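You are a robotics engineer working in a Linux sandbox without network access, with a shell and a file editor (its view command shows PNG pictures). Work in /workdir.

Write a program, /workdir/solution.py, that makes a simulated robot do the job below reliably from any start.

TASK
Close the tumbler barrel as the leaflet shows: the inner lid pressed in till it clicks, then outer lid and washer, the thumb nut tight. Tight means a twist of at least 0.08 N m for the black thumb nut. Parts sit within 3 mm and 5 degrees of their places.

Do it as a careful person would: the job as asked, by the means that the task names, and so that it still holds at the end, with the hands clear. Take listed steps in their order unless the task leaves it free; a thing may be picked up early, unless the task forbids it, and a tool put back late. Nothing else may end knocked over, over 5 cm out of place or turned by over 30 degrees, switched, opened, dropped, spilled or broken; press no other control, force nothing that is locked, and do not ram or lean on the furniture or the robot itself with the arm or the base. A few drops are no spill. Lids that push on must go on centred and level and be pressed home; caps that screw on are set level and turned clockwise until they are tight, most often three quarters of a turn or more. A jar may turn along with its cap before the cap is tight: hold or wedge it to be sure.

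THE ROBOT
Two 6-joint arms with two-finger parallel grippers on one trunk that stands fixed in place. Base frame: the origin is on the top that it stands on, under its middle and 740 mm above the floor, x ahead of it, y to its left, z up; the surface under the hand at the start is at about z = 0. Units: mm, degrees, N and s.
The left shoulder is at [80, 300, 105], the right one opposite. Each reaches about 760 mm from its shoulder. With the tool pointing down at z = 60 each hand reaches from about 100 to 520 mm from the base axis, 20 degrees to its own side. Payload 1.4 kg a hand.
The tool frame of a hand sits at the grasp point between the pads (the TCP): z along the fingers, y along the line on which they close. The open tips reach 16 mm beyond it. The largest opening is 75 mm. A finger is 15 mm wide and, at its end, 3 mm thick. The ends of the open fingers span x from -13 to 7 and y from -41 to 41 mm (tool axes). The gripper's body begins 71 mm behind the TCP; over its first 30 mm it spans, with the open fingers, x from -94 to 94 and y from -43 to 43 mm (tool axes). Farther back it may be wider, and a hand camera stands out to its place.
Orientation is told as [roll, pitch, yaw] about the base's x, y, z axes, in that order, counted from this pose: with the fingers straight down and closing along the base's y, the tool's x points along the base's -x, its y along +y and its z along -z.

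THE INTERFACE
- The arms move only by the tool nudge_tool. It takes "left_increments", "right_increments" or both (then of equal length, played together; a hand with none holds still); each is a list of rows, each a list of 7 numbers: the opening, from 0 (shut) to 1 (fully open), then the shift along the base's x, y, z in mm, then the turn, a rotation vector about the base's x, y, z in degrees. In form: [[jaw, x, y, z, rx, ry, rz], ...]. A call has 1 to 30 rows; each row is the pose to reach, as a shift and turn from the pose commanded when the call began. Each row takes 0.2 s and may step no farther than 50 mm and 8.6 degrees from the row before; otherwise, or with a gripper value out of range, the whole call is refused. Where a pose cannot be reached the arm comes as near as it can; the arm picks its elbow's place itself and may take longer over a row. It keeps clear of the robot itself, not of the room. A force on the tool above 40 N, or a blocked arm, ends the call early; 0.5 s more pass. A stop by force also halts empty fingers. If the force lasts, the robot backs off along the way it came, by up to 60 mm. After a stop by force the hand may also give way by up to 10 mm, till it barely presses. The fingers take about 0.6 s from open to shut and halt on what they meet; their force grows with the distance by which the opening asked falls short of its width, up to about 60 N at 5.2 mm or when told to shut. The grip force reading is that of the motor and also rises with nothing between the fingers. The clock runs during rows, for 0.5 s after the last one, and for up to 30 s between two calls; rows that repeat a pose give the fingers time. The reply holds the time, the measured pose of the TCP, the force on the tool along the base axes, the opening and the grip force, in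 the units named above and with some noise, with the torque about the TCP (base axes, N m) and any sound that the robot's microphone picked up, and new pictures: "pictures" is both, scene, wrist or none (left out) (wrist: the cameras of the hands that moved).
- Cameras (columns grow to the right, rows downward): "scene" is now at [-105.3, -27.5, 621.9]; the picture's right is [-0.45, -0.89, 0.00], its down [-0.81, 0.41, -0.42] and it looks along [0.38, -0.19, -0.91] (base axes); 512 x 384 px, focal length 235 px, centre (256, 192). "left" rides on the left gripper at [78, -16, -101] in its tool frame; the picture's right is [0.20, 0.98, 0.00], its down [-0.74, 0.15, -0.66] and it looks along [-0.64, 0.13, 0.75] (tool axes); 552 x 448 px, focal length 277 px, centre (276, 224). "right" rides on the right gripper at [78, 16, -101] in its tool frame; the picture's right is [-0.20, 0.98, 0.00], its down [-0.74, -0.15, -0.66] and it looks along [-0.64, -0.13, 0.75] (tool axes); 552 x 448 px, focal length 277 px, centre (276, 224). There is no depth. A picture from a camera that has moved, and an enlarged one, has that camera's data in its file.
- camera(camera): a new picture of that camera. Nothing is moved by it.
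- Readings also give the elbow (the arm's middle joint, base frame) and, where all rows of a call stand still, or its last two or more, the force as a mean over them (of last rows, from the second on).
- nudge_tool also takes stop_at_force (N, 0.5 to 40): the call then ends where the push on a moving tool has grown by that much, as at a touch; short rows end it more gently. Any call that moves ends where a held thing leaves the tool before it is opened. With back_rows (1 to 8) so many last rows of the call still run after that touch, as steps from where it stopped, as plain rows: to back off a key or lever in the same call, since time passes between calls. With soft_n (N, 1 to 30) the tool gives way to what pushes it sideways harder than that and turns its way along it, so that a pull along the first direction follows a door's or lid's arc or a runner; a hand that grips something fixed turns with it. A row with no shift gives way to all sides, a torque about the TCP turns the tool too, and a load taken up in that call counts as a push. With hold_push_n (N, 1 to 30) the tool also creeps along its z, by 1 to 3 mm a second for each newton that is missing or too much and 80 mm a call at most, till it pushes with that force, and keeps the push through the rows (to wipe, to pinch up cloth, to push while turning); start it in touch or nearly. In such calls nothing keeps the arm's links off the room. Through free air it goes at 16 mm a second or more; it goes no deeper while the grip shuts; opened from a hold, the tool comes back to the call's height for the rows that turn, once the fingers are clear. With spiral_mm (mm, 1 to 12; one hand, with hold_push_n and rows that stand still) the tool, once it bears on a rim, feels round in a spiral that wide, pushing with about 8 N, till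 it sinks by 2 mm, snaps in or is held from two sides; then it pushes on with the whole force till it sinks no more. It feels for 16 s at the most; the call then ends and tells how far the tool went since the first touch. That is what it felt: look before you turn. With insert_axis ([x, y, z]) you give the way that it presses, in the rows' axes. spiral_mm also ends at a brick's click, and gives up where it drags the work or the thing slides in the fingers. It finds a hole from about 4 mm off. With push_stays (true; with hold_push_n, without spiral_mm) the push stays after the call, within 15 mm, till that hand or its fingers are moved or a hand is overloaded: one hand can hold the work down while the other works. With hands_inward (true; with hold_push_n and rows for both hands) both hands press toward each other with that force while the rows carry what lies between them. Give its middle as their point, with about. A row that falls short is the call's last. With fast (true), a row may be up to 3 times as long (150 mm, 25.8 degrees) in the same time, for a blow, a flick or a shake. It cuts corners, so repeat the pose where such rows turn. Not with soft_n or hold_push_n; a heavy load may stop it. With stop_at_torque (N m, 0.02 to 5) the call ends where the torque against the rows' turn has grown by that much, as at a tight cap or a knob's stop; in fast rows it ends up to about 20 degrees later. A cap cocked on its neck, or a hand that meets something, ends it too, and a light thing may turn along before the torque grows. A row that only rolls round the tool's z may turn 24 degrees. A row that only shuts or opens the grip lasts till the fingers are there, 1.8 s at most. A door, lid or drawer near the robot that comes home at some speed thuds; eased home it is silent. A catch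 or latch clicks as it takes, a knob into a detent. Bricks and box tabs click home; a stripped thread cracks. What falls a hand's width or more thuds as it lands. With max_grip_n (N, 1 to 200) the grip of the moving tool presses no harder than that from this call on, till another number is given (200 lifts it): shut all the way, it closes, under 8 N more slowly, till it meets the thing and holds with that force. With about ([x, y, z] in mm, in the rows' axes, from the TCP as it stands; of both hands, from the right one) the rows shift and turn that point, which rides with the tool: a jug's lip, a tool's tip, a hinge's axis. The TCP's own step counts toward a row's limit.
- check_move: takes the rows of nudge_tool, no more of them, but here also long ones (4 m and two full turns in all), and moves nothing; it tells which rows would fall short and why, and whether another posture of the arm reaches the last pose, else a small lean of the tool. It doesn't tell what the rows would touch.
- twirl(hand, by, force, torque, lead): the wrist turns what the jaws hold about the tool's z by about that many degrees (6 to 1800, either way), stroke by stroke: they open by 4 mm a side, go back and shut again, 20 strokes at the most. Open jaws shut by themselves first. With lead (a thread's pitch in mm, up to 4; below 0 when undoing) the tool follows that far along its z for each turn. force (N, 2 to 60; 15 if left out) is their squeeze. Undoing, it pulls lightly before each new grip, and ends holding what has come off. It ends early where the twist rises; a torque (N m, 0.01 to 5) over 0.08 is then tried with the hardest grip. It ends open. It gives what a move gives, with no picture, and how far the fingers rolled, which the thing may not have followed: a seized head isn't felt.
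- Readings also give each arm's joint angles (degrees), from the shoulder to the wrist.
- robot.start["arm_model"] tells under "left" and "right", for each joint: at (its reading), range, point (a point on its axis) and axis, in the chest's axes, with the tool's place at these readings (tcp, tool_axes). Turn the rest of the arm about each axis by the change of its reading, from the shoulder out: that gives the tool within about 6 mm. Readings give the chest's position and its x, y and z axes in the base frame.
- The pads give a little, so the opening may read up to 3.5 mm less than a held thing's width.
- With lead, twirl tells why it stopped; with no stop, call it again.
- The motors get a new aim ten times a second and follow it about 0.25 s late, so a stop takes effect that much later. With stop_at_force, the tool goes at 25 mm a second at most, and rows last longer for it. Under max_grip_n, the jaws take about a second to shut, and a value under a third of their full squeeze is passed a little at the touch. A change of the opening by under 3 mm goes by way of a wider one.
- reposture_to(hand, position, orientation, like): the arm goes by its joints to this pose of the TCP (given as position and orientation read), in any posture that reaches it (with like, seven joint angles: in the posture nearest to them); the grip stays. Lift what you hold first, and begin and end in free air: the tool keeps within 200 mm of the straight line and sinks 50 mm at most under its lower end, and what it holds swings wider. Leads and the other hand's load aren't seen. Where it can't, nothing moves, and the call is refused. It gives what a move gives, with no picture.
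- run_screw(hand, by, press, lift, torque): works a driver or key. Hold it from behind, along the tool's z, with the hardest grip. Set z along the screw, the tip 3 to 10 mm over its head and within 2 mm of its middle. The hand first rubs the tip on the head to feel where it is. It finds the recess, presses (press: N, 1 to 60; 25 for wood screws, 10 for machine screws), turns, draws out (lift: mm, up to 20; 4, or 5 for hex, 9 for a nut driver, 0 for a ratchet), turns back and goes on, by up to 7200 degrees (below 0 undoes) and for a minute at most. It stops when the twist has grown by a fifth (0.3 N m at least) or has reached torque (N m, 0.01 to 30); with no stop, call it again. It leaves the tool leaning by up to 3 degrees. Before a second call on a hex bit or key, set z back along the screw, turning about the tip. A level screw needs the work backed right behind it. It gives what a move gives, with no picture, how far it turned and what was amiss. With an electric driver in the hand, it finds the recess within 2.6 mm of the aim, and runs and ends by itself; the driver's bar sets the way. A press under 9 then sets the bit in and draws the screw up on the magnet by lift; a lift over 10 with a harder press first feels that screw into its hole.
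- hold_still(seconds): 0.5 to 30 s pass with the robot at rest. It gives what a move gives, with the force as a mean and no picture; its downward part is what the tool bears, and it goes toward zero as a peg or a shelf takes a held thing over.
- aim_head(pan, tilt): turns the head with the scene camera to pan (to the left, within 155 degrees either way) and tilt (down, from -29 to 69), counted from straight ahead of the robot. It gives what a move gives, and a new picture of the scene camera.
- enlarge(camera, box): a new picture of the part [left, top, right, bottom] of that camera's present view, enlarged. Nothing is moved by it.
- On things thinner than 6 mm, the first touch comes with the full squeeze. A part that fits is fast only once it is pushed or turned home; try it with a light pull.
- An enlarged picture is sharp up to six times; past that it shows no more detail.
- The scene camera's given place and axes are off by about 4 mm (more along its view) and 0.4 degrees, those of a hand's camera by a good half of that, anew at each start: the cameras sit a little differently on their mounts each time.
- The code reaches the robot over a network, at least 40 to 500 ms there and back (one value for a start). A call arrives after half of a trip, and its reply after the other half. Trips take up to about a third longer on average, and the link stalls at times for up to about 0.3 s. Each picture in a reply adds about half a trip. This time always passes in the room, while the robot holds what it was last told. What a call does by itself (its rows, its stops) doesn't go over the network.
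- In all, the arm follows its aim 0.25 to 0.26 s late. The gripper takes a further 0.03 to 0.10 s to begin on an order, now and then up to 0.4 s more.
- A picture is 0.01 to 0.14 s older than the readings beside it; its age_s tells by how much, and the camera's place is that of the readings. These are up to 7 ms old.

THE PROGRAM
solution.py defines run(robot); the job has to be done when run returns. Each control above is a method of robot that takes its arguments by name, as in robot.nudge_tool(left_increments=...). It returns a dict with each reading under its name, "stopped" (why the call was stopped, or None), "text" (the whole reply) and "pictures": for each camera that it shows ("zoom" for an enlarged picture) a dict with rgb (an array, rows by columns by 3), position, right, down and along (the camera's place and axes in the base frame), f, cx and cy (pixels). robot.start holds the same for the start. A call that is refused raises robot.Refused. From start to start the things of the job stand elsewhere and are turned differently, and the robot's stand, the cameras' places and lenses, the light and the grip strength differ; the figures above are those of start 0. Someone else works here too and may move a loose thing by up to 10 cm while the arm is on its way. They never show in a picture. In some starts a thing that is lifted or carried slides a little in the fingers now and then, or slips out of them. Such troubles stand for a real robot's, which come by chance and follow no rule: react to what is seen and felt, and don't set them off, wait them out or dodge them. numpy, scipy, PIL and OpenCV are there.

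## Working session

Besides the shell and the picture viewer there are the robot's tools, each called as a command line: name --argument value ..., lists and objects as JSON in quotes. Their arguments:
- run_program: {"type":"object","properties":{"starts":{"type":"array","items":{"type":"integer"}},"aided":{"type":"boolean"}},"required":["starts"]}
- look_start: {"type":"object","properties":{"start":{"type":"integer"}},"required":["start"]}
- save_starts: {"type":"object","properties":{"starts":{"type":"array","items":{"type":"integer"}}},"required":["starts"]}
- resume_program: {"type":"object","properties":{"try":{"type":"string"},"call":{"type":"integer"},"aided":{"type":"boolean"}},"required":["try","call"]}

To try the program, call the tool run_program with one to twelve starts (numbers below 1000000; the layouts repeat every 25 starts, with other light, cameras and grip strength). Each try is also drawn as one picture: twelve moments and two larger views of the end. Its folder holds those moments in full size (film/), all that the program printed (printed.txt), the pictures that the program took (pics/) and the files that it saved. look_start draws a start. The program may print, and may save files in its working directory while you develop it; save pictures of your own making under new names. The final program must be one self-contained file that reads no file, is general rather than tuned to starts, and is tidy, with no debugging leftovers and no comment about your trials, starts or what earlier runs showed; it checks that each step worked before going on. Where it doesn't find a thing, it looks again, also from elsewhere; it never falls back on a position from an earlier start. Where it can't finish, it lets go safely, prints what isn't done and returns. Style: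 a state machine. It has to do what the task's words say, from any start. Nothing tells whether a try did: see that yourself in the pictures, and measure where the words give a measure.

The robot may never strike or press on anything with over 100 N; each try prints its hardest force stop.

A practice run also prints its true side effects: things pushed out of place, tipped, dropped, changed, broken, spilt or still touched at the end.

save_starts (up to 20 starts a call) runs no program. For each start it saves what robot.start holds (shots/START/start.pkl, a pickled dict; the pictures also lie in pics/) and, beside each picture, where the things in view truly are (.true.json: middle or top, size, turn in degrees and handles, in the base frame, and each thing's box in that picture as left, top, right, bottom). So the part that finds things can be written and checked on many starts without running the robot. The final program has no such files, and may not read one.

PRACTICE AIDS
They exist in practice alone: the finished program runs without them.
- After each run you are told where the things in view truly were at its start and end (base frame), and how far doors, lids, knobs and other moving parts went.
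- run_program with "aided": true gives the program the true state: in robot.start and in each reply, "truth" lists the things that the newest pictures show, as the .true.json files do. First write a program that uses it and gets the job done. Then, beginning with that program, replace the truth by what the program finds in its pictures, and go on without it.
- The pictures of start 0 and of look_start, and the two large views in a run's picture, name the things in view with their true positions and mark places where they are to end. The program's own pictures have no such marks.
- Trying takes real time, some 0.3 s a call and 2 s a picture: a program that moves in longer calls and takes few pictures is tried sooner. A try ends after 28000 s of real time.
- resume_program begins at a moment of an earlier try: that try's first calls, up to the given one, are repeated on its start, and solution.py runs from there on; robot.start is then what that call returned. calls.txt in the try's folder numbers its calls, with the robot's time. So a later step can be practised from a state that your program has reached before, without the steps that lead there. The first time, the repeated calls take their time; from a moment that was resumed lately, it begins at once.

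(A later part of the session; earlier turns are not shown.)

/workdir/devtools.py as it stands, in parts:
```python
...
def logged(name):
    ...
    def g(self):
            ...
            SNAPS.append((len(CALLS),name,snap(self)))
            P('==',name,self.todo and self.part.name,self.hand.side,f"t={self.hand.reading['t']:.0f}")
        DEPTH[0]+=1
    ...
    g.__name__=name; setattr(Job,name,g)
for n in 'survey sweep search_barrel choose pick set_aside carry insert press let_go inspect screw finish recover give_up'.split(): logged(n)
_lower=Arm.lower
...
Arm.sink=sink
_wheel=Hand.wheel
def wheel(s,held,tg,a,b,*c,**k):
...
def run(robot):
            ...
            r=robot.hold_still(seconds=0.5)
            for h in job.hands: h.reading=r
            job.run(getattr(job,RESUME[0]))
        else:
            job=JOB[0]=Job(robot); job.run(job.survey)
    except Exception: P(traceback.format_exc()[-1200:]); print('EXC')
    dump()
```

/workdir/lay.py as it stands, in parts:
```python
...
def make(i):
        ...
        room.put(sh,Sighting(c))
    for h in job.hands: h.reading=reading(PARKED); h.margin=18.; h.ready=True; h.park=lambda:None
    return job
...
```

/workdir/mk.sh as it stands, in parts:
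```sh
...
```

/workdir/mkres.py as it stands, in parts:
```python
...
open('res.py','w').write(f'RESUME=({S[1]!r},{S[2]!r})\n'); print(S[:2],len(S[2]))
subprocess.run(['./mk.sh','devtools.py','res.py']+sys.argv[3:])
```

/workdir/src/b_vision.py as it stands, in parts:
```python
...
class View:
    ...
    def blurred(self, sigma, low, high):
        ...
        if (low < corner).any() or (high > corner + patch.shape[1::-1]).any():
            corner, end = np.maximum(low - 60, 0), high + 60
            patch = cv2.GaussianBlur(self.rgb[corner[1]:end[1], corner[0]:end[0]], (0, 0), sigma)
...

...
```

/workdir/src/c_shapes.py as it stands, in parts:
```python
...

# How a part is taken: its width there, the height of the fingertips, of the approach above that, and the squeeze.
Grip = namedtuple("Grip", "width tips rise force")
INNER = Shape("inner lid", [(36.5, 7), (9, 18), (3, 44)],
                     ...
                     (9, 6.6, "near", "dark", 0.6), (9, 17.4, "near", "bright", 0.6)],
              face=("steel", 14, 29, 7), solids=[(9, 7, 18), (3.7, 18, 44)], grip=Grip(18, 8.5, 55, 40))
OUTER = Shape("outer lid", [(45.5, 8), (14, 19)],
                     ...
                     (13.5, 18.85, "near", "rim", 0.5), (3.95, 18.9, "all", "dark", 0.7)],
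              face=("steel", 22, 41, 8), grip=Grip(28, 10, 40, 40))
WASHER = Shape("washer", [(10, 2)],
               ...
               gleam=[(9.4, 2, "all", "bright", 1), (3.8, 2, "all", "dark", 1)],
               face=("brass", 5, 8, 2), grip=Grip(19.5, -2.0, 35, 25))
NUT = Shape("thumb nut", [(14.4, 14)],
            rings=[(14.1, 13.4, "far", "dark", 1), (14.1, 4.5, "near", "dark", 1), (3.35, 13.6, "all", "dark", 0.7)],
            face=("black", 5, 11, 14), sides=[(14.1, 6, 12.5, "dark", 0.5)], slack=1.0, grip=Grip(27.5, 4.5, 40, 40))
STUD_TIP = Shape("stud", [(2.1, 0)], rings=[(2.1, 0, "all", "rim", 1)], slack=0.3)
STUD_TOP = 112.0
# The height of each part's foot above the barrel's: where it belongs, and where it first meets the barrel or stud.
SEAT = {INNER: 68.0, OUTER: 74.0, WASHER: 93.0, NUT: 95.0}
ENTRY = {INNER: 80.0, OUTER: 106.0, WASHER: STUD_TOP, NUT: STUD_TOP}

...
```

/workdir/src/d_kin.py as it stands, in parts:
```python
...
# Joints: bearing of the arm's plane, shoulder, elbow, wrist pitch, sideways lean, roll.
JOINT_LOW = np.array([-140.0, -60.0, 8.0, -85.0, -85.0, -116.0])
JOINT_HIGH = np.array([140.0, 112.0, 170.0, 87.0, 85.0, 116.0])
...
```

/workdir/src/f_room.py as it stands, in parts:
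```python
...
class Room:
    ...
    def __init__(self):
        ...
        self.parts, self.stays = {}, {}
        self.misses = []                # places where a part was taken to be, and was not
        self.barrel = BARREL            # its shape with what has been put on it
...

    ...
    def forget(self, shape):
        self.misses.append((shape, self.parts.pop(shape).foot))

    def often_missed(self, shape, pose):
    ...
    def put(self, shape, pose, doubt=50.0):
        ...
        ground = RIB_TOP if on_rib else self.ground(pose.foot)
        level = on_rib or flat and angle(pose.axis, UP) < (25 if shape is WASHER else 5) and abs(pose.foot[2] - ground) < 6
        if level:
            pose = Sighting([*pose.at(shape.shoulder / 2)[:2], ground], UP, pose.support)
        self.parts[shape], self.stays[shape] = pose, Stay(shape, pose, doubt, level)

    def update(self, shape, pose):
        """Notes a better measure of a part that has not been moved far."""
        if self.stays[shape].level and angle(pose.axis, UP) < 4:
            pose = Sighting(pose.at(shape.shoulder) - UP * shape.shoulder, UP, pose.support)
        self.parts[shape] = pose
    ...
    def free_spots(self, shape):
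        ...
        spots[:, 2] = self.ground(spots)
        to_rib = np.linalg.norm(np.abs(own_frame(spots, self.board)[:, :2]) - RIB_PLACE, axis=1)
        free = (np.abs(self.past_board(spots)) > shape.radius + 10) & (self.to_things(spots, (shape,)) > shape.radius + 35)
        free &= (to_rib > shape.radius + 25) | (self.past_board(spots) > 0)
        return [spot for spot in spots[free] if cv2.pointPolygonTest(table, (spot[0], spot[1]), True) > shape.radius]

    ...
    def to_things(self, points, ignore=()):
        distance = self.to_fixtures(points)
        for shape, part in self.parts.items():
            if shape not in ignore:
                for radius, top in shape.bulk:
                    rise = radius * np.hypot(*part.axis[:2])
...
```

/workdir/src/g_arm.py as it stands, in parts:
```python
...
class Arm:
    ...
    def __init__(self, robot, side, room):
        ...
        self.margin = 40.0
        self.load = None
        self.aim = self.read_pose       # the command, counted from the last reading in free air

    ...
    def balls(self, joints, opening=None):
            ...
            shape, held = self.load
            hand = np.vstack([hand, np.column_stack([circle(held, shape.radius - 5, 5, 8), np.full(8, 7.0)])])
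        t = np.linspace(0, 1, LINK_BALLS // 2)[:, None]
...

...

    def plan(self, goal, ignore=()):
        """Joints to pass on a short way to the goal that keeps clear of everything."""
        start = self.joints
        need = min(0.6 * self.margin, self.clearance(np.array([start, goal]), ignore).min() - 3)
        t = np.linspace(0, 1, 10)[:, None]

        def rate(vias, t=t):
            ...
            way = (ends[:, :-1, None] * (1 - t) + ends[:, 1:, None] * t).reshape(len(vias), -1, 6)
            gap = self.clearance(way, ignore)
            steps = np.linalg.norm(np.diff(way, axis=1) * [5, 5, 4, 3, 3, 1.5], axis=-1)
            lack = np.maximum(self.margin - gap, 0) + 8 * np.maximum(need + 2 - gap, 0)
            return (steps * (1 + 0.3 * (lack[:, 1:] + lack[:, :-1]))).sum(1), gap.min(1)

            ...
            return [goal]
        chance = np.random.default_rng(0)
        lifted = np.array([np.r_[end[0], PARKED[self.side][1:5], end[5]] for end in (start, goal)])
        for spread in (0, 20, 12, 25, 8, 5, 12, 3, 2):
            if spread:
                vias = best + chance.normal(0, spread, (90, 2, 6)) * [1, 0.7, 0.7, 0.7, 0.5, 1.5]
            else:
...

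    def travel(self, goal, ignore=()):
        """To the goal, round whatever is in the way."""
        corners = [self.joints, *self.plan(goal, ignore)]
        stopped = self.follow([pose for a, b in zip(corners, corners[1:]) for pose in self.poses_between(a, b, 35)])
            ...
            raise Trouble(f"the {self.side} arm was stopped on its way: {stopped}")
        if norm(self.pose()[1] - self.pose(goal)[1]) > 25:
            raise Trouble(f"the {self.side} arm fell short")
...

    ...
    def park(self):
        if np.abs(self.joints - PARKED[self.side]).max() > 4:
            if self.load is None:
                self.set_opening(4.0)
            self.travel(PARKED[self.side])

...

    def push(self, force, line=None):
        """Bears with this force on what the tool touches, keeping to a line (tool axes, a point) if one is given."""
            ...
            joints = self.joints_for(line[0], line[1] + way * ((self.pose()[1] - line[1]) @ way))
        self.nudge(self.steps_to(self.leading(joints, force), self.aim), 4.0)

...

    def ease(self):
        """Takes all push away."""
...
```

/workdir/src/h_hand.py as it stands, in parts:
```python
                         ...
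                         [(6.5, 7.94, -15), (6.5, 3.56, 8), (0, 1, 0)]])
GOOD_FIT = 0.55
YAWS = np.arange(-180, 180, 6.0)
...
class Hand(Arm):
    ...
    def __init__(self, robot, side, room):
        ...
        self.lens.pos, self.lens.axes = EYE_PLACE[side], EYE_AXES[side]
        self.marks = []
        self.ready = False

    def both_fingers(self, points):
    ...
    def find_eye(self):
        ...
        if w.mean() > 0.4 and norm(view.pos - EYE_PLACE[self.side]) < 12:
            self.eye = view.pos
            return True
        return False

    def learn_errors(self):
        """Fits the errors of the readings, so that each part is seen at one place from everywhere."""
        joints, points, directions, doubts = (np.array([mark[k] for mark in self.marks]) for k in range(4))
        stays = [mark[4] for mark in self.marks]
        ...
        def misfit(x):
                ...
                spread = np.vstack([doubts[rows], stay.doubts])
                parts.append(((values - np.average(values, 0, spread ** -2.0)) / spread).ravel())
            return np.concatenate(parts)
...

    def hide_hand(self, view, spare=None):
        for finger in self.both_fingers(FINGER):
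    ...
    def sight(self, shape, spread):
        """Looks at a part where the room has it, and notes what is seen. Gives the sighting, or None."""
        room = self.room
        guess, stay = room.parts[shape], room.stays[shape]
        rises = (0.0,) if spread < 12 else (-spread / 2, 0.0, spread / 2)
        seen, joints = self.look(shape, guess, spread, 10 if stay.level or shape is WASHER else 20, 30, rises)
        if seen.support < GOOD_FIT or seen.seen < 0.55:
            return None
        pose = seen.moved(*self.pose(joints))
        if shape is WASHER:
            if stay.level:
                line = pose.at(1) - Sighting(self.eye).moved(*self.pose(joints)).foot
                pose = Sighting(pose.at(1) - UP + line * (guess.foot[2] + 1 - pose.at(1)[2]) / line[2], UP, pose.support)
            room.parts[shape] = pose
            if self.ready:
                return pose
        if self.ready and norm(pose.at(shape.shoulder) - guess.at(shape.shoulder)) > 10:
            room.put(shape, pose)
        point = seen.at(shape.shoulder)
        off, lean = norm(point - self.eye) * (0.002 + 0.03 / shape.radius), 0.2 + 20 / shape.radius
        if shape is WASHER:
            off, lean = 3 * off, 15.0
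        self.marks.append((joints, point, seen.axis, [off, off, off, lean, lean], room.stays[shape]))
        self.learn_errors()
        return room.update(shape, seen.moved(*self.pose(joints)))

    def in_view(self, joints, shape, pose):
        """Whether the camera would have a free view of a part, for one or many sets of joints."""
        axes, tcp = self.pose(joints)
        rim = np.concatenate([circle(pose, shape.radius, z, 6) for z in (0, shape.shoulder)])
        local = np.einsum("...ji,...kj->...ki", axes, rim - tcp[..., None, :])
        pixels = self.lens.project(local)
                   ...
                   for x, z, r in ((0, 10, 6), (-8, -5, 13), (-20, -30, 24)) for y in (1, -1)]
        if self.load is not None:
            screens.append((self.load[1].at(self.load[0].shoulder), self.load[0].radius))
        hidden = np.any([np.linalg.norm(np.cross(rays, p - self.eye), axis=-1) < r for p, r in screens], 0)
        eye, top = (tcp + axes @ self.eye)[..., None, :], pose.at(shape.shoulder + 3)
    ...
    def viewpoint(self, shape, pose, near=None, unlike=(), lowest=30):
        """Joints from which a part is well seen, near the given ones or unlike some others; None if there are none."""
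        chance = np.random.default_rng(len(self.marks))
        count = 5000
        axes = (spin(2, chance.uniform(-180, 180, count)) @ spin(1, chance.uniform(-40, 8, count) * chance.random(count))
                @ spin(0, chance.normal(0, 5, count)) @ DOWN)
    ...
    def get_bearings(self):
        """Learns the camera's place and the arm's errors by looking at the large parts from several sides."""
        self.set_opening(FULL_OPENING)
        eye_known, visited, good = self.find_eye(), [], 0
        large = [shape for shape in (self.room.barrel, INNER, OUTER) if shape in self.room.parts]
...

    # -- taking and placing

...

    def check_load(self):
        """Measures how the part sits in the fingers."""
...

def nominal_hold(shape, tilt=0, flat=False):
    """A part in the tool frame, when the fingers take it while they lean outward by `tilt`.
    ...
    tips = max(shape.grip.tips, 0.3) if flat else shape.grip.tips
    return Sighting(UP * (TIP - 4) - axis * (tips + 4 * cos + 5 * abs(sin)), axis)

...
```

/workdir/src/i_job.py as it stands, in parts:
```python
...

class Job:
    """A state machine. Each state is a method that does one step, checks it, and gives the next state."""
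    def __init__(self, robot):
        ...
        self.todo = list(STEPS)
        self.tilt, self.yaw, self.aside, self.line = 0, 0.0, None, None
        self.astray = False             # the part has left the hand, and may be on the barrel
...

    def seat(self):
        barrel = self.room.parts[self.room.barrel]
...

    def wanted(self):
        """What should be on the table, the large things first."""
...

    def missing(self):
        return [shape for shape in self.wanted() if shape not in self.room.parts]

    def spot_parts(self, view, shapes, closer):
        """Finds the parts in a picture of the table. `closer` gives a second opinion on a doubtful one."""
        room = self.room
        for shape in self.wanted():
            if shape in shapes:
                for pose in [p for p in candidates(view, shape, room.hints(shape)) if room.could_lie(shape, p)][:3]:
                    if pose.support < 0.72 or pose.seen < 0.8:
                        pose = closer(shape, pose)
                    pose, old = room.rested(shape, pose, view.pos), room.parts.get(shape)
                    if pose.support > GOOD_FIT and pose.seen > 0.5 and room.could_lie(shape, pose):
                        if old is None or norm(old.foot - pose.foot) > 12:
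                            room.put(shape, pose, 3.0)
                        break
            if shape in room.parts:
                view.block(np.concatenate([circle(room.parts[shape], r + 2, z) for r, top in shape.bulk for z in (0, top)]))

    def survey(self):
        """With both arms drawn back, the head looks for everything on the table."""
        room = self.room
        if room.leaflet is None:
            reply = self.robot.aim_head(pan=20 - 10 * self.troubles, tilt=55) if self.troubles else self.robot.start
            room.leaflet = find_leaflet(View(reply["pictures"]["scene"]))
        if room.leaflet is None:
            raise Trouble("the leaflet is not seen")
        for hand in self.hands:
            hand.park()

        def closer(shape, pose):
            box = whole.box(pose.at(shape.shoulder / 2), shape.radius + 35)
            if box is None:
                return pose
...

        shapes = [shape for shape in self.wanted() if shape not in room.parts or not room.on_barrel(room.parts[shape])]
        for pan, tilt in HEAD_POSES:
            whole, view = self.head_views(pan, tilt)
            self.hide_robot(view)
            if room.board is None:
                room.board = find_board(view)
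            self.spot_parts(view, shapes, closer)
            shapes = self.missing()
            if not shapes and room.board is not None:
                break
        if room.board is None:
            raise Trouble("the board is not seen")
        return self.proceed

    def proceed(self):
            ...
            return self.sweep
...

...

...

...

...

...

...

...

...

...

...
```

```bash
cd /workdir; cp -r src src_old2; cat > ed1.py <<'E'
import re
def sub(f,a,b,n=1):
    s=open('src/'+f).read(); assert s.count(a)>=1,(f,a); assert n==0 or s.count(a)==n,(f,a,s.count(a)); open('src/'+f,'w').write(s.replace(a,b))
def between(f,a,b,new):
    s=open('src/'+f).read(); i=s.index(a); j=s.index(b,i) if b else len(s); open('src/'+f,'w').write(s[:i]+new+s[j:])
E
cat > e1.py <<'E'
from ed1 import *
sub('b_vision.py','np.maximum(low - 60, 0), high + 60','np.maximum(low - 30, 0), high + 30')
# shapes
sub('c_shapes.py','''# How a part is taken: its width there, the height of the fingertips, of the approach above that, and the squeeze.
Grip = namedtuple("Grip", "width tips rise force")''','''# How a part is taken: its width there, the height of the fingertips and of the approach above that, the squeeze,
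# the most that the fingers may lean when they fit it, and how far from its axis they close.
Grip = namedtuple("Grip", "width tips rise force lean off", defaults=[0.0])''')
sub('c_shapes.py','Grip(18, 8.5, 55, 40)','Grip(18, 8, 55, 40, 20)')
sub('c_shapes.py','''grip=Grip(28, 10, 40, 40))''','''grip=Grip(28, 8.8, 40, 40, 28))
UPTURNED = Shape("outer lid", [(45.5, 19)],
                 rings=[(45.4, 19.2, "far", "bright", 1), (45.2, 19, "near", "bright", 0.8), (43.2, 18.9, "far", "dark", 0.8),
                        (43.1, 13.7, "far", "bright", 0.6), (10.2, 12.9, "far", "any", 1), (10.2, 13.9, "near", "any", 1)],
                 face=("steel", 16, 38, 13), slack=0.6, grip=Grip(2.5, 13, 35, 55, 20, 44.2))''')
sub('c_shapes.py','Grip(19.5, -2.0, 35, 25)','Grip(19.5, -2.0, 35, 25, 14)')
sub('c_shapes.py','Grip(27.5, 4.5, 40, 40)','Grip(27.5, 4.5, 40, 40, 20)')
sub('c_shapes.py','OUTER: 106.0','OUTER: 97.0')
sub('c_shapes.py',"where it first meets the barrel or stud.","where it has to find its way in.")
sub('d_kin.py','[-140.0, -60.0, 8.0,','[-140.0, -60.0, 26.0,')
# room
sub('f_room.py','''        self.misses = []   ''','''        self.stale = set()              # parts that are no longer where they were last seen
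        self.rib = None                 # where the washer lay
        self.misses = []   ''')
sub('f_room.py','''        level = on_rib or flat and angle(pose.axis, UP) < (25 if shape is WASHER else 5) and abs(pose.foot[2] - ground) < 6
''','''        upright = angle(pose.axis, UP) < (25 if shape is WASHER else 5) and abs(pose.foot[2] - ground) < 6
        level = on_rib or flat and (upright or shape is self.barrel)
''')
sub('f_room.py','''Stay(shape, pose, doubt, level)

''','''Stay(shape, pose, doubt, level)
        self.stale.discard(shape)
        if on_rib:
            self.rib = pose.foot

''')
sub('f_room.py','''        self.misses.append((shape, self.parts.pop(shape).foot))
''','''        """Notes that a part is not where it was taken to be."""
        if shape is self.barrel:
            self.stale.add(shape)
        else:
            self.misses.append((shape, self.parts.pop(shape).foot))

    def knows(self, shape):
        return shape in self.parts and shape not in self.stale or shape is OUTER and UPTURNED in self.parts
''')
between('f_room.py','        to_rib = np.linalg','        return [spot for','''        free = (np.abs(self.past_board(spots)) > shape.radius + 8) & (self.to_things(spots, (shape,)) > shape.radius + 18)
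''')
sub('f_room.py','''        distance = self.to_fixtures(points)
        for shape''','''        distance = self.to_fixtures(points)
        if self.rib is not None and WASHER not in ignore:
            distance = np.minimum(distance, to_post(points, self.rib, 16, RIB_TOP))
        for shape''')
# arm
sub('g_arm.py','''        self.load = None
''','''        self.chance = np.random.default_rng(0)
        self.load = None
''')
sub('g_arm.py','circle(held, shape.radius - 5, 5, 8)','circle(held, shape.radius - 5, shape.shoulder / 2, 8)')
sub('g_arm.py','''keeps clear of everything."""''','''keeps clear of everything, and the load level."""''')
sub('g_arm.py','''            return (steps *''','''            if self.load is not None:
                lack += 15 * np.linalg.norm((self.pose(way)[0] @ self.load[1].axis)[..., :2], axis=-1)
            return (steps *''')
sub('g_arm.py','''        chance = np.random.default_rng(0)
        lifted''','''        lifted''')
sub('g_arm.py','best + chance.normal','best + self.chance.normal')
sub('g_arm.py',') * chance.random',') * self.chance.random')
sub('g_arm.py','''            if self.load is None:
                self.set_opening(4.0)
''','''            self.set_opening(4.0)
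''')
sub('g_arm.py','def push(self, force, line=None):','def push(self, force, line=None, pace=4.0):')
sub('g_arm.py','self.aim), 4.0)','self.aim), pace)')
sub('g_arm.py','''    def ease(self):''','''    def rub(self, axes, tcp, up, force):
        """Bearing on an edge, slides to and fro across the line through `tcp` till the tool sinks.
        Gives the point on the new line."""
        top = self.pose()[1] @ up
        for k in range(10):
            self.push(-up * force, (axes, tcp + turn(up * 144 * k) @ across(up)[0] * (2.4 + 0.2 * k)), 1.5)
            off = self.pose()[1] - tcp
            if (tcp + off) @ up < top - 1.5:
                return tcp + off - up * (off @ up)
        return tcp

    def ease(self):''')
# hand
sub('h_hand.py','''        self.marks = []
        self.ready = False
''','''        self.eye_known = False
        self.marks, self.misfit = [], 0.0       # what it has seen, and how badly the errors explain that
        self.lookouts = []                      # the joints at which it has taken its bearings

    @property
    def ready(self):
        return len(self.lookouts) >= 3
''')
sub('h_hand.py','''            self.eye = view.pos
            return True
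        return False
''','''            self.eye, self.eye_known = view.pos, True
''')
between('h_hand.py','    def learn_errors','        joints, points, dir','''    def fit_errors(self):
        """The errors of the readings with which each part is seen at one place from everywhere, and the misfit."""
''')
between('h_hand.py','                parts.append(((values','    def hide_hand','''                off = ((values - np.average(values, 0, spread ** -2.0)) / spread).ravel()
                parts.append(off * np.sqrt(2 / (1 + np.sqrt(1 + off ** 2 / 4))))
            return np.concatenate(parts)

        fit = least_squares(misfit, (self.errors - USUAL_ERRORS) / ERROR_SIZES)
        return USUAL_ERRORS + fit.x * ERROR_SIZES, 2 * fit.cost

''')
sub('h_hand.py','''        if self.ready and norm(pose.at(shape.shoulder) - guess.at(shape.shoulder)) > 10:
            room.put(shape, pose)
''','')
sub('h_hand.py','''        self.marks.append((joints, point, seen.axis, [off, off, off, lean, lean], room.stays[shape]))
        self.learn_errors()
''','''        self.marks.append([joints, point, seen.axis, [off, off, off, lean, lean], stay])
        fit = self.fit_errors()
        if fit[1] > self.misfit + 25:           # more than the arm's errors can explain: the part has been moved
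            room.put(shape, pose)
            self.marks[-1][-1] = room.stays[shape]
            fit = self.fit_errors()
        self.errors, self.misfit = fit
''')
sub('h_hand.py','''        chance = np.random.default_rng(len(self.marks))
        count = 5000
''','''        chance, count = self.chance, 5000
''')
between('h_hand.py','        self.set_opening(FULL_OPENING)\n        eye_known','    # -- taking and','''        room = self.room
        self.set_opening(FULL_OPENING)
        large = [shape for shape in (room.barrel, INNER, OUTER, UPTURNED) if shape in room.parts]
        large.sort(key=lambda shape: abs(norm(room.parts[shape].foot - ARM_AXIS[self.side]) - 280))
        for shape in large * 3 + [shape for shape in (NUT, WASHER) if shape in room.parts] * 3:
            if not self.eye_known:
                self.find_eye()
            joints = self.viewpoint(shape, room.parts[shape], unlike=self.lookouts)
            if joints is None:
                continue
            self.travel(joints)
            if not self.eye_known:
                continue
            others = [s for s in large if s is not shape and self.in_view(self.joints, s, room.parts[s])]
            sighted = [self.sight(s, 15 if len(self.marks) > 1 else 45) for s in [shape] + others[:1]]
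            if any(sighted):
                self.lookouts.append(joints)
                self.margin = (30.0, 22.0, 18.0)[len(self.lookouts) - 1]
            if sighted[0] is None and shape is room.barrel:
                self.miss(shape)
            if self.ready:
                return
        raise Trouble(f"the {self.side} hand's camera does not find the parts")

    def miss(self, shape):
        self.room.forget(shape)
        raise Trouble(f"the {shape.name} is not where it was")

''')
between('h_hand.py','    def check_load','def nominal_hold','''    def measure_load(self):
        """Measures how the part sits in the fingers, where it may have slid. Tells whether it is seen there."""
        shape, held = self.load
        tries = ((held, 4, 10), (Sighting(held.at(-6), held.axis), 4, 10), (held, 12, 20))
        best = Sighting(held.foot, held.axis)
        for guess, spread, lean in tries if self.holds(shape) else ():
            seen, _ = self.look(shape, guess.moved(*self.pose()), spread, lean)
            best = max(best, seen, key=lambda pose: pose.support)
            if best.support > GOOD_FIT:
                break
        if best.support > FAIR_FIT:
            self.load = shape, best
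        return best.support > FAIR_FIT

    def check_load(self):
        """How the part sits in the fingers."""
        if not self.measure_load():
            raise Trouble(f"the {self.load[0].name} is not in the hand as it should be")
        return self.load[1]


''')
sub('h_hand.py','GOOD_FIT = 0.55','GOOD_FIT, FAIR_FIT = 0.55, 0.45')
sub('h_hand.py','return Sighting(UP * (TIP - 4) - axis','return Sighting([0, shape.grip.off, TIP - 4] - axis')
# job
f='i_job.py'
between(f,'TRIES = ','class Job','''TRIES = ((0, 0), (2, 0), (-2, 0), (0, 2), (0, -2))                  # where to feel for the way in, tool x and y
HEAD_POSES = ((-15, 60), (-40, 52), (10, 66))
TILTS = (0, 8, 14, -12, 20, -20, 28, 36)
MOST_TROUBLES, MOST_TRIES = 10, 25      # in one step
TIGHT, NIP = 0.14, 8.0                  # N m, and the degrees by which the nut is turned beyond that
NUT_PUSH, NUT_GRIP = 8.0, 20.0


''')
between(f,'        self.tilt, self.yaw, self.aside','    def seat','''        self.tilt, self.yaw, self.line = 0, 0.0, None
        self.origin = self.aside = None         # where the held part came from, and where it is to be set down
        self.astray = False                     # the part has left the hand, and may be on the barrel
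        self.tight = False
        self.troubles = self.tries = 0

    @property
    def part(self):
        if self.hand.load is not None:
            return self.hand.load[0]
        return UPTURNED if self.todo[0] is OUTER and UPTURNED in self.room.parts else self.todo[0]

''')
between(f,'    def wanted','    def survey','''    def missing(self):
        """What has yet to be found, the large things first."""
        wanted = [self.room.barrel] + [part for part in (INNER, OUTER, NUT, WASHER) if part in self.todo]
        return [shape for shape in wanted if not self.room.knows(shape)]

    def spot_parts(self, view, shapes, closer):
        """Finds the parts in a picture of the table. `closer` gives a second opinion on a doubtful one."""
        room = self.room

        def best_sighting(shape):
            for pose in [p for p in candidates(view, shape, room.hints(shape)) if room.could_lie(shape, p)][:3]:
                if pose.support < 0.72 or pose.seen < 0.8:
                    pose = closer(shape, pose)
                pose = room.rested(shape, pose, view.pos)
                if pose.support * min(pose.seen / 0.7, 1) > GOOD_FIT and room.could_lie(shape, pose):
                    return pose
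            return Sighting([0, 0, 0])

        for wanted in shapes:
            for shape in set(room.parts) - room.stale:
                view.block(np.concatenate([circle(room.parts[shape], r + 2, z) for r, top in shape.bulk for z in (0, top)]))
            forms = (OUTER, UPTURNED) if wanted is OUTER and self.troubles else (wanted,)
            shape, pose = max(((form, best_sighting(form)) for form in forms), key=lambda found: found[1].support)
            if pose.support:
                room.put(shape, pose, 3.0)

    def look_round(self, shapes):
        """Looks for parts in the whole picture of the hand's camera."""
        view = self.hand.overview()
        self.room.block_fixtures(view)
        self.spot_parts(view, shapes, lambda shape, pose: self.hand.find(shape, pose, 10))

''')
sub(f,'looks for everything on the table.','looks for what is missing.')
between(f,'        shapes = [shape for shape in self.wanted() if shape not in room.parts or','    def hold_for','''        for pan, tilt in HEAD_POSES:
            whole, view = self.head_views(pan, tilt)
            self.hide_robot(view)
            if room.board is None:
                room.board = find_board(view)
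            self.spot_parts(view, self.missing(), closer)
            if not self.missing() and room.board is not None:
                break
        if room.board is None:
            raise Trouble("the board is not seen")
        return self.proceed(self.sweep)

    def proceed(self, search):
        """The next state; `search` if the barrel or the next part has to be found first."""
        if not self.room.knows(self.room.barrel):
            return search
        return self.search_barrel if self.astray else self.choose if self.room.knows(self.todo[0]) else search

    def sweep(self):
        """What the head does not see, the hands' cameras look for all over the table."""
        for hand in sorted(self.hands, key=lambda hand: hand is not self.hand):
            self.use(hand)
            for x, y in grid([40, 230, 420], [-450, -280, -110, 60, 230]):
                joints = hand.viewpoint(OUTER, Sighting([x, y, 0]), lowest=120)
                if joints is not None:
                    hand.travel(joints, exact=False)
                    self.look_round(self.missing())
                    if self.proceed(None):
                        return self.proceed(None)
        raise Trouble(f"the {self.missing()[0].name} is nowhere to be seen")

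    def search_barrel(self):
        """Looks whether a part that has left the fingers lies on the barrel."""
        hand, room, shape = self.hand, self.room, self.todo[0]
        hand.set_opening(FULL_OPENING)
        barrel = room.parts[room.barrel]
        joints = hand.viewpoint(room.barrel, barrel, unlike=[hand.joints], lowest=60)
        if joints is not None:
            hand.travel(joints)
            seen = max((hand.find(form, barrel, 15) for form in (room.barrel, AFTER[shape])), key=lambda pose: pose.support)
            if seen.support > GOOD_FIT:
                barrel = room.update(room.barrel, seen)
            for height, spread in ((SEAT[shape], 6), (ENTRY[shape], 8), (82, 45)):
                pose = hand.find(shape, Sighting(barrel.at(height)), spread, 20)
                if pose.support > GOOD_FIT and pose.seen > 0.55 and room.on_barrel(pose):
                    room.put(shape, pose)
                    self.astray = False
                    return self.next_part if self.sits(pose) else self.choose
            if seen.support < FAIR_FIT:
                hand.miss(room.barrel)
        self.astray = False
        return self.proceed(self.survey)

    # -- bringing a part to the barrel

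    def use(self, hand):
        if hand is not self.hand:
            self.hand.park()
            self.hand = hand

''')
between(f,'    def fit_merits','    def aim(self)','''    def fit_merits(self, hand, held):
        """The merit of each yaw for putting the part on the barrel, and for turning it if it is the nut."""
        shape, seat, ignore = self.part, self.seat(), (self.room.barrel,)
        merits = hand.rate_stances(shape, held, seat, YAWS, [0, HOVER[shape] - SEAT[shape]], ignore)
        if shape is NUT:
            turning = hand.rate_stances(shape, nominal_hold(shape), seat, YAWS, [0, 6], ignore)
            merits = np.min([merits] + [np.roll(turning, k) for k in range(-4, 5)], 0)
        return merits

    def choose(self):
        """Chooses the hand and its lean. A part that no hand can both take and fit is first set aside."""
        shape, pose = self.part, self.room.parts[self.part]
        self.tries += 1
        if self.tries > MOST_TRIES:
            return self.give_up

        def merit(hand, tilt, stance_merit):
            return stance_merit + 5 * hand.ready - 0.55 * abs(tilt)

        takes = {(hand, tilt): merit(hand, tilt, self.take_merit(hand, pose, tilt)[1]) for hand in self.hands for tilt in TILTS}
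        fits = {(hand, tilt): merit(hand, tilt, 0 if shape is UPTURNED else self.fit_merits(hand, self.hold_for(pose, tilt)).max())
                for hand, tilt in takes if abs(tilt) <= shape.grip.lean}
        direct, taker, fitter = max(fits, key=lambda way: takes[way] + fits[way]), max(takes, key=takes.get), max(fits, key=fits.get)
        if not np.isfinite(takes[taker] + fits[fitter]):
            self.room.forget(shape)
            raise Trouble(f"the {shape.name} cannot be brought to the barrel")
        self.aside = None
        if takes[direct] + fits[direct] < takes[taker] + fits[fitter] - 35:
            self.aside = self.spot_for(taker[0], self.hold_for(pose, taker[1]), fitter[0])
        if self.aside is None and not np.isfinite(takes[direct] + fits[direct]):
            raise Trouble(f"there is no place to set the {shape.name} down")
        hand, self.tilt = direct if self.aside is None else taker
        self.use(hand)
        if not hand.ready:
            hand.get_bearings()
            return self.choose
        return self.pick

    def spot_for(self, hand, held, taker):
        """A free place where one hand can set the part down and the other, or the same, take it upright; or None."""
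        def merit(spot):
            return (hand.best_yaw(self.part, held, spot, [0, 35])[1] + self.take_merit(taker, spot, 0)[1] + spot.foot[2]
                    + 0.5 * min(self.room.to_things(spot.foot, (self.part,)) - self.part.radius, 40)
                    - 0.02 * norm(spot.foot - self.room.parts[self.room.barrel].foot))

        spots = [Sighting(spot) for spot in self.room.free_spots(self.part)
                 if 120 < norm(spot - ARM_AXIS[taker.side]) < 480 and 120 < norm(spot - ARM_AXIS[hand.side]) < 540]
        spot = max(spots[::len(spots) // 60 + 1], key=merit, default=None)
        return spot if spot is not None and np.isfinite(merit(spot)) else None

    def pick(self):
        hand, room, shape = self.hand, self.room, self.part
        hand.set_opening(shape.grip.width + PLAY)
        pose = room.parts[shape]
        hold, (yaw, _) = self.hold_for(pose, self.tilt), self.take_merit(hand, pose, self.tilt)
        axes, tcp = stance(hold, pose, yaw)
        hand.travel(hand.joints_for(axes, tcp + pose.axis * shape.grip.rise))
        for height, spread in ((14, 15), (4, 4)):
            before, pose = pose, hand.sight(shape, spread)
            if pose is None:
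                hand.miss(shape)
            if norm(pose.foot - before.foot) > 12 or angle(pose.axis, before.axis) > 8:
                return self.choose
            axes, tcp = stance(hold, pose, yaw)
            hand.move(axes, tcp + pose.axis * height, 0.25 * height)
        if hand.lower(axes, tcp, pose.axis) > 4.5:
            raise Trouble(f"the fingers do not get down beside the {shape.name}")
        hand.ease()
        held = pose.within(*hand.pose())
        if not hand.grip(shape):
            raise Trouble(f"the fingers missed the {shape.name}")
        hand.load, self.origin = (shape, held), None if room.on_barrel(pose) else pose
        del room.parts[shape]
        if shape is NUT and self.is_in(pose):
            return self.screw
        hand.rise(35 if self.origin else max(STUD_TOP + 10 - pose.foot[2], 20))
        held = hand.check_load()
        if shape is UPTURNED:
            return self.turn_over
        if shape is not WASHER and (hold.foot - held.foot) @ held.axis > 4.5:
            raise Trouble(f"the {shape.name} hangs by the very fingertips")
        return self.set_aside if self.aside else self.carry

    def set_aside(self):
        """Sets the part down where that is planned, else where it came from, else on any free place."""
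        hand, shape = self.hand, self.part
        spot, self.aside = self.aside or self.origin or self.spot_for(hand, hand.load[1], hand), None
        yaw, merit = hand.best_yaw(shape, hand.load[1], spot, [0, 30]) if spot else (0, -np.inf)
        if not np.isfinite(merit):
            self.origin = None
            raise Trouble(f"there is no place to set the {shape.name} down")
        hand.travel(hand.joints_for(*stance(hand.load[1], Sighting(spot.at(30), spot.axis), yaw)))
        hand.measure_load()
        axes, tcp = stance(hand.load[1], spot, yaw)
        hand.move(axes, tcp + spot.axis * 10, 1 if shape is WASHER else 2)
        hand.lower(axes, tcp - spot.axis * 8, spot.axis)
        self.room.put(shape, hand.release())
        hand.rise(shape.grip.rise)
        return self.proceed(self.survey)

    def turn_over(self):
        """Stands the upturned lid on its rim, and draws the rim's top back till the lid falls right side up."""
        hand, width = self.hand, 2 * UPTURNED.radius

        def on_edge(drawn=0.0):
            """The place where the lid will lie, in the frame of a tool that has been drawn back."""
            held = hand.load[1]
            down = unit(np.cross(held.axis, np.cross(held.foot, held.axis)))
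            return Sighting(held.at(UPTURNED.shoulder + width / 2 - drawn) + down * width / 2, -down)

        def merits(spot):
            return np.min([hand.rate_stances(UPTURNED, on_edge(drawn), spot, YAWS, [-10, 25]) for drawn in (0, 110)], 0)

        spots = sorted(self.room.free_spots(UPTURNED), key=lambda spot: norm(spot - hand.pose()[1]))
        spots = [Sighting(spot) for spot in spots if 200 < norm(spot - ARM_AXIS[hand.side]) < 620]
        spot = max(spots[::len(spots) // 80 + 1], default=None,
                   key=lambda s: merits(s).max() + min(self.room.to_things(s.foot), width) - 0.03 * norm(s.foot - hand.pose()[1]))
        if spot is None or not np.isfinite(merits(spot).max()):
            raise Trouble("there is no room to turn the outer lid over")
        yaw = YAWS[merits(spot).argmax()]
        hand.travel(hand.joints_for(*stance(on_edge(), Sighting(spot.at(30)), yaw)))
        hand.check_load()
        axes, tcp = stance(on_edge(), spot, yaw)
        hand.move(axes, tcp + UP * 15, 2)
        hand.lower(axes, tcp - UP * 15, UP)
        tcp, back = hand.pose()[1], axes @ hand.load[1].axis
        hand.grip(UPTURNED, 4)
        for lean in np.radians([8, 16, 24, 30]):
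            hand.push(-UP * 4, (axes, tcp + back * width * np.sin(lean)))
        hand.load = None
        hand.set_opening(25.0)
        hand.move(axes, tcp + back * 110 - UP * 10, 10)
        return self.survey

    def carry(self):
        """Takes the part to where the barrel is seen beside it, and then over the barrel."""
        hand, room, shape = self.hand, self.room, self.part
        for look_first in (True, False):
            held = hand.load[1]
            merits = self.fit_merits(hand, held)
            if not np.isfinite(merits.max()):
                raise Trouble(f"the {shape.name} cannot be fitted as it is held")
            self.yaw, seat = YAWS[merits.argmax()], self.seat()
            axes, tcp = stance(held, Sighting(seat.at(HOVER[shape] - SEAT[shape]), seat.axis), self.yaw)
            shy = np.cross(axes[:, 1], seat.axis) * (12 if shape in (WASHER, NUT) else 0)      # to leave the stud in view
            hover = hand.joints_for(axes, tcp + shy)
            if joint_room(hover) < -1:
                hover = hand.joints_for(axes, tcp)
            beside = hand.viewpoint(room.barrel, room.parts[room.barrel], near=hover) if look_first else None
            hand.travel(hover if beside is None else beside)
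            hand.check_load()
            if beside is not None and hand.sight(room.barrel, 15) is None:
                hand.miss(room.barrel)
        return self.insert

''')
sub(f,'''            raise Trouble("the barrel is not under the hand")
''','''            hand.miss(stack)
''')
sub(f,'If it meets an edge, it is lifted and tried a bit aside.','If it meets an edge, it feels about for the way in.')
sub(f,'''            hand.sink(axes, tcp, up, 9 if shape is INNER else 5.5)
''','''            if hand.sink(axes, tcp, up, 9 if shape is INNER else 5.5) > entry - 5 and shape is not INNER:
                tcp = hand.rub(axes, tcp, up, 4.5)
                hand.sink(axes, tcp, up, 5.5)
''')
between(f,'        self.room.parts.pop(self.part, None)','def free_arc','''        shape = self.todo.pop(0)
        self.room.parts.pop(shape, None)
        self.room.rebuild(AFTER[shape])
        self.astray, self.troubles, self.tries = False, 0, 0
        return self.proceed(self.survey) if self.todo else self.finish

    # -- the nut

    def screw(self):
        """Turns the nut clockwise, stroke by stroke and pressing on it, till it resists twice in a row."""
        hand, hold, up = self.hand, nominal_hold(NUT), self.seat().axis
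        self.astray, self.tight, resisted = True, False, False
        nut = Sighting(hand.release().foot, up)
        yaw = yaw_of(hold, nut, hand.pose()[0])
        hand.move(*stance(hold, nut, yaw), 3)
        for _ in range(40):
            first, last = free_arc(hand.rate_stances(NUT, hold, nut, YAWS, [0, 3], (self.room.barrel,)), yaw)
            if resisted:
                first = min(first, max(yaw, last + 50))
                last = max(last, first - 50)
            hand.wheel(hold, nut, yaw, first)
            seen = hand.find(NUT, nut, 3, 1, 3)
            nut = Sighting(seen.at(9) - up * 9 if seen.support > GOOD_FIT else nut.foot, up)
            self.line = stance(hold, nut, first)
            hand.move(*self.line, 0.6)
            if not hand.grip(NUT, NUT_GRIP):
                raise Trouble("the fingers missed the nut")
            if not self.room.clicked:
                hand.grip(NUT)
                self.snap_in()
            hand.push(-up * NUT_PUSH, self.line)
            stopped = hand.wheel(hold, nut, first, last, 2.0 if resisted else 8.0, NUT_PUSH, stop_at_torque=TIGHT)
            yaw, again, resisted = yaw_of(hold, nut, hand.pose()[0]), resisted, "torque" in (stopped or "")
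            self.tight = again and resisted and abs(wrap(first - yaw)) < 25 and self.room.clicked
            if self.tight:
                hand.grip(NUT)
                hand.wheel(hold, nut, yaw, yaw - NIP, 2.0, 1.5 * NUT_PUSH)
            hand.ease()
            hand.set_opening(NUT.grip.width + 12)
            if self.tight:
                return self.let_go
        raise Trouble("the nut does not get tight")

    # -- endings

    def finish(self):
        for hand in self.hands:
            hand.park()

    def recover(self):
        """Gets the hand into free air. What it still holds is put back, to be taken anew."""
        hand, room = self.hand, self.room
        hand.ease()
        if hand.load is not None and (not hand.holds(self.part) or self.part is INNER and room.clicked):
            hand.load, self.astray = None, True
        if hand.load is None and hand.opening < 1:
            hand.set_opening(float(hand.read("grip_width")) + PLAY)
        if hand.clearance(hand.joints) < 15 or self.astray:
            hand.rise(45)
        if hand.load is None:
            return self.proceed(self.survey) if room.board is not None else self.survey
        if room.barrel in room.stale:
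            self.look_round([room.barrel])
        self.aside = None
        return self.set_aside

    def give_up(self):
        """Sets down what is in the hand, and draws the arms back."""
        hand = self.hand
        if self.troubles <= MOST_TROUBLES and self.recover() == self.set_aside:
            self.set_aside()
        if hand.load is not None:
            axes, tcp = hand.pose()
            hand.lower(axes, tcp * [1, 1, 0], UP, 5)
            hand.release()
            hand.rise(45)
        return self.finish


''')
sub('g_arm.py','def travel(self, goal, ignore=()):','def travel(self, goal, exact=True):')
sub('g_arm.py','self.plan(goal, ignore)]','self.plan(goal)]')
sub('g_arm.py','        if norm(self.pose()[1] - self.pose(goal)[1]) > 25:','        if exact and norm(self.pose()[1] - self.pose(goal)[1]) > 25:')
sub('g_arm.py','def plan(self, goal, ignore=()):','def plan(self, goal):')
sub('g_arm.py','np.array([start, goal]), ignore).min()','np.array([start, goal])).min()')
sub('g_arm.py','self.clearance(way, ignore)','self.clearance(way)')
E
python3 e1.py && sed -i 's/h.ready=True/h.lookouts=[0,0,0]/' lay.py && python3 lay.py; grep -n "stop_at_torque\|STOP" runs/015_start55/log.txt | cut -c1-200; python3 - <<'E'
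import numpy as np
D=np.diag([-1.,1,-1]); print(np.cross(D[:,1],[0,0,1]), -D[:,0])
E
```

```text
0 | inn r   | out r   | was r   | thu r   0.4
1 | inn l   | out r 20  | was l   | thu l   0.4
2 | inn r   | out r   | was r   | thu r   0.4
3 | inn r   | out r   | was r   | thu r   0.4
4 | inn l   | out r  [210. -40.   9.] | was l   | thu l   0.5
5 | inn r   | out r   | was r   | thu r   0.4
6 | inn r   | out r -12  | was r   | thu r   0.4
7 | inn r   | out r   | was r   | thu r   0.4
8 | inn r   | out r   | was r   | thu r   0.4
9 | inn r   | out r   | was r   | thu r   0.4
10 | inn r   | out r   | was r   | thu r   0.4
11 | inn r   | out r   | was r   | thu r   0.4
12 | inn r   | out r   | was r   | thu r   0.4
13 | inn r   | out r   | was r   | thu r   0.4
14 | inn r   | out r   | was r   | thu r   0.4
15 | inn r   | out r   | was r   | thu r   0.4
16 | inn l   | out r  [ 210. -115.    9.] | was l   | thu l   0.5
17 | inn l   | out l   | was l   | thu l   0.4
18 | inn r   | out r   | was r   | thu r   0.4
19 | inn r   | out r 28  | was r   | thu r   0.4
20 | inn l   | out l   | was l   | thu l   0.4
21 | inn r   | out r 28  | was r   | thu r   0.4
22 | inn r   | out r 28  | was r   | thu r 28 [ 410. -115.    9.] 0.7
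23 | inn l   | out r 28  | was l   | thu l   0.4
24 | inn r   | out r   | was r   0.3
139:[304] STOP stopped in row 23 (right hand): the torque grew by the amount asked; the commanded pose is now the measured one
144:[319] STOP stopped in row 3 (right hand): the torque grew by the amount asked; the commanded pose is now the measured one
[1. 0. 0.] [ 1. -0. -0.]
```

```bash
cd /workdir; python3 - <<'E'
s=open('devtools.py').read()
s=s.replace("'survey sweep search_barrel choose pick set_aside carry","'survey sweep search_barrel choose pick set_aside turn_over carry")
s=s.replace("""            for h in job.hands: h.reading=r
""","""            for h in job.hands:
                h.reading=r
                if 'lookouts' not in h.__dict__:
                    h.chance=np.random.default_rng(0); h.eye_known=h.__dict__['ready']; h.lookouts=[h.joints]*3*h.eye_known; h.misfit=h.fit_errors()[1] if h.marks else 0.
            for o,d in ((job,dict(origin=None,tries=0)),(job.room,dict(stale=set(),rib=None))):
                for k,v in d.items(): o.__dict__.setdefault(k,v)
""")
s=s.replace("""_wheel=Hand.wheel""","""_rub=Arm.rub
def rub(s,a,t,*b):
    r=_rub(s,a,t,*b); S(s,f'rubbed {r-t}'); return r
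Arm.rub=rub
_fe=Hand.fit_errors
def fe(s):
    r=_fe(s)
    if r[1]>s.misfit+15: P(f'MISFIT +{r[1]-s.misfit:.0f} marks {len(s.marks)}')
    return r
Hand.fit_errors=fe
_wheel=Hand.wheel""")
s=s.replace("self.todo and self.part.name","self.todo and GN[id(self.part)]")
open('devtools.py','w').write(s)
s=open('st.py').read()
s=s.replace("'finish'):","'finish','turn_over'):").replace("elif 'STOP' in l","elif 'rubbed' in l: out.append('rub')\n        elif 'STOP' in l")
open('st.py','w').write(s)
E
python3 mkres.py 015_start54 121; sed -n 119,124p runs/015_start54/calls.txt | cut -c1-150
```

```text
(121, 'recover') 4768
119 171.2 s nudge_tool
120 171.3 s enlarge
121 180.7 s nudge_tool
122 181.8 s nudge_tool
123 183.1 s nudge_tool
124 186.9 s nudge_tool
```

resume_program --try "015_start54" --call 121 --aided true

```text
start 54: the program ran to its end; ended at 182 s after 1 calls; force stops 0; side effects: none; picture: runs/016_start54/film.png
truly, at the start (base frame, mm): tumbler barrel middle [175.0, 212.0, 40.0], turned 153.0 degrees; outer lid middle [234.0, -195.0, 19.0], turned -74.0 degrees; inner lid middle [242.0, -51.0, 31.0], turned -43.0 degrees; black thumb nut middle [281.0, 93.0, 7.0], turned -145.0 degrees; purple display cloth middle [386.0, -501.0, 16.0], its own corners [[361.0, -488.0, 1.0], [365.0, -599.0, 1.0], [334.0, -558.0, 3.0], [462.0, -469.0, 1.0]], 31% lying open; tumbler barrel leaflet middle [436.0, 63.0, 133.0], turned -89.0 degrees; lid board middle [179.0, -93.0, 9.0], turned -81.0 degrees; yellow dusting cloth middle [163.0, -562.0, 21.0], its own corners [[224.0, -541.0, 1.0], [181.0, -633.0, 1.0], [125.0, -586.0, 1.0], [163.0, -456.0, 1.0]], 22% lying open
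truly, at the end (base frame, mm): tumbler barrel middle [175.0, 212.0, 40.0], turned 153.0 degrees; outer lid middle [193.0, 76.0, 10.0], turned 12.0 degrees; inner lid middle [175.0, 212.0, 90.0], turned 70.0 degrees; black thumb nut middle [281.0, 93.0, 7.0], turned -145.0 degrees; lid board middle [179.0, -93.0, 9.0], turned -81.0 degrees; tumbler barrel leaflet middle [436.0, 63.0, 133.0], turned -89.0 degrees; purple display cloth middle [386.0, -501.0, 16.0], its own corners [[361.0, -488.0, 1.0], [365.0, -599.0, 1.0], [334.0, -558.0, 3.0], [462.0, -469.0, 1.0]], 31% lying open; yellow dusting cloth middle [163.0, -562.0, 21.0], its own corners [[224.0, -541.0, 1.0], [181.0, -633.0, 1.0], [125.0, -586.0, 1.0], [163.0, -456.0, 1.0]], 22% lying open
EXC
```

```bash
cd /workdir; cat runs/016_start54/log.txt | tail
```

```text
[1] Traceback (most recent call last):
  File "solution.py", line 1974, in run
    h.chance=np.random.default_rng(0); h.eye_known=h.__dict__['ready']; h.lookouts=[h.joints]*3*h.eye_known; h.misfit=h.fit_errors()[1] if h.marks else 0.
                                                                                                                      ~~~~~~~~~~~~^^
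  File "solution.py", line 1952, in fe
    if r[1]>s.misfit+15: P(f'MISFIT +{r[1]-s.misfit:.0f} marks {len(s.marks)}')
            ^^^^^^^^
AttributeError: 'Hand' object has no attribute 'misfit'
```

```bash
cd /workdir; sed -i 's/h.misfit=h.fit_errors()\[1\] if/h.misfit=_fe(h)[1] if/' devtools.py; python3 mkres.py 015_start54 121; python3 -m pyflakes solution.py 2>&1 | head
```

```text
(121, 'recover') 4768
python3.13: No module named pyflakes
```

resume_program --try "015_start54" --call 121 --aided true

```text
start 54: the program ran to its end; ended at 511 s after 282 calls; force stops 0; side effects: none; picture: runs/017_start54/film.png
truly, at the start (base frame, mm): tumbler barrel middle [175.0, 212.0, 40.0], turned 153.0 degrees; outer lid middle [234.0, -195.0, 19.0], turned -74.0 degrees; inner lid middle [242.0, -51.0, 31.0], turned -43.0 degrees; black thumb nut middle [281.0, 93.0, 7.0], turned -145.0 degrees; purple display cloth middle [386.0, -501.0, 16.0], its own corners [[361.0, -488.0, 1.0], [365.0, -599.0, 1.0], [334.0, -558.0, 3.0], [462.0, -469.0, 1.0]], 31% lying open; tumbler barrel leaflet middle [436.0, 63.0, 133.0], turned -89.0 degrees; lid board middle [179.0, -93.0, 9.0], turned -81.0 degrees; yellow dusting cloth middle [163.0, -562.0, 21.0], its own corners [[224.0, -541.0, 1.0], [181.0, -633.0, 1.0], [125.0, -586.0, 1.0], [163.0, -456.0, 1.0]], 22% lying open
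truly, at the end (base frame, mm): tumbler barrel middle [175.0, 212.0, 40.0], turned 153.0 degrees; outer lid middle [208.0, 62.0, 10.0], turned 2.0 degrees; brass washer middle [117.0, -53.0, 18.0], turned 99.0 degrees; inner lid middle [175.0, 212.0, 90.0], turned 70.0 degrees; black thumb nut middle [281.0, 93.0, 7.0], turned -145.0 degrees; purple display cloth middle [386.0, -501.0, 16.0], its own corners [[361.0, -488.0, 1.0], [365.0, -599.0, 1.0], [334.0, -558.0, 3.0], [462.0, -469.0, 1.0]], 31% lying open; yellow dusting cloth middle [163.0, -562.0, 21.0], its own corners [[224.0, -541.0, 1.0], [181.0, -633.0, 1.0], [125.0, -586.0, 1.0], [163.0, -456.0, 1.0]], 22% lying open; tumbler barrel leaflet middle [436.0, 63.0, 133.0], turned -89.0 degrees; lid board middle [179.0, -95.0, 9.0], turned -81.0 degrees
Trouble: there is no room to turn the outer lid over
Trouble: there is no room to turn the outer lid over
Trouble: there is no room to turn the outer lid over
Trouble: there is no room to turn the outer lid over
Trouble: the outer lid is not in the hand as it should be
Trouble: the right arm was stopped on its way: stopped in row 1 (right hand): the held thing left the tool; the commanded pose is now the measured one
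Trouble: the right arm was stopped: stopped in row 2 (right hand): the held thing left the tool; the commanded pose is now the measured one
Trouble: there is no room to turn the outer lid over
Trouble: the right arm was stopped: stopped in row 2 (right hand): the held thing left the tool; the commanded pose is now the measured one
Not done: the outer lid put on, the washer put on, the thumb nut tightened
```

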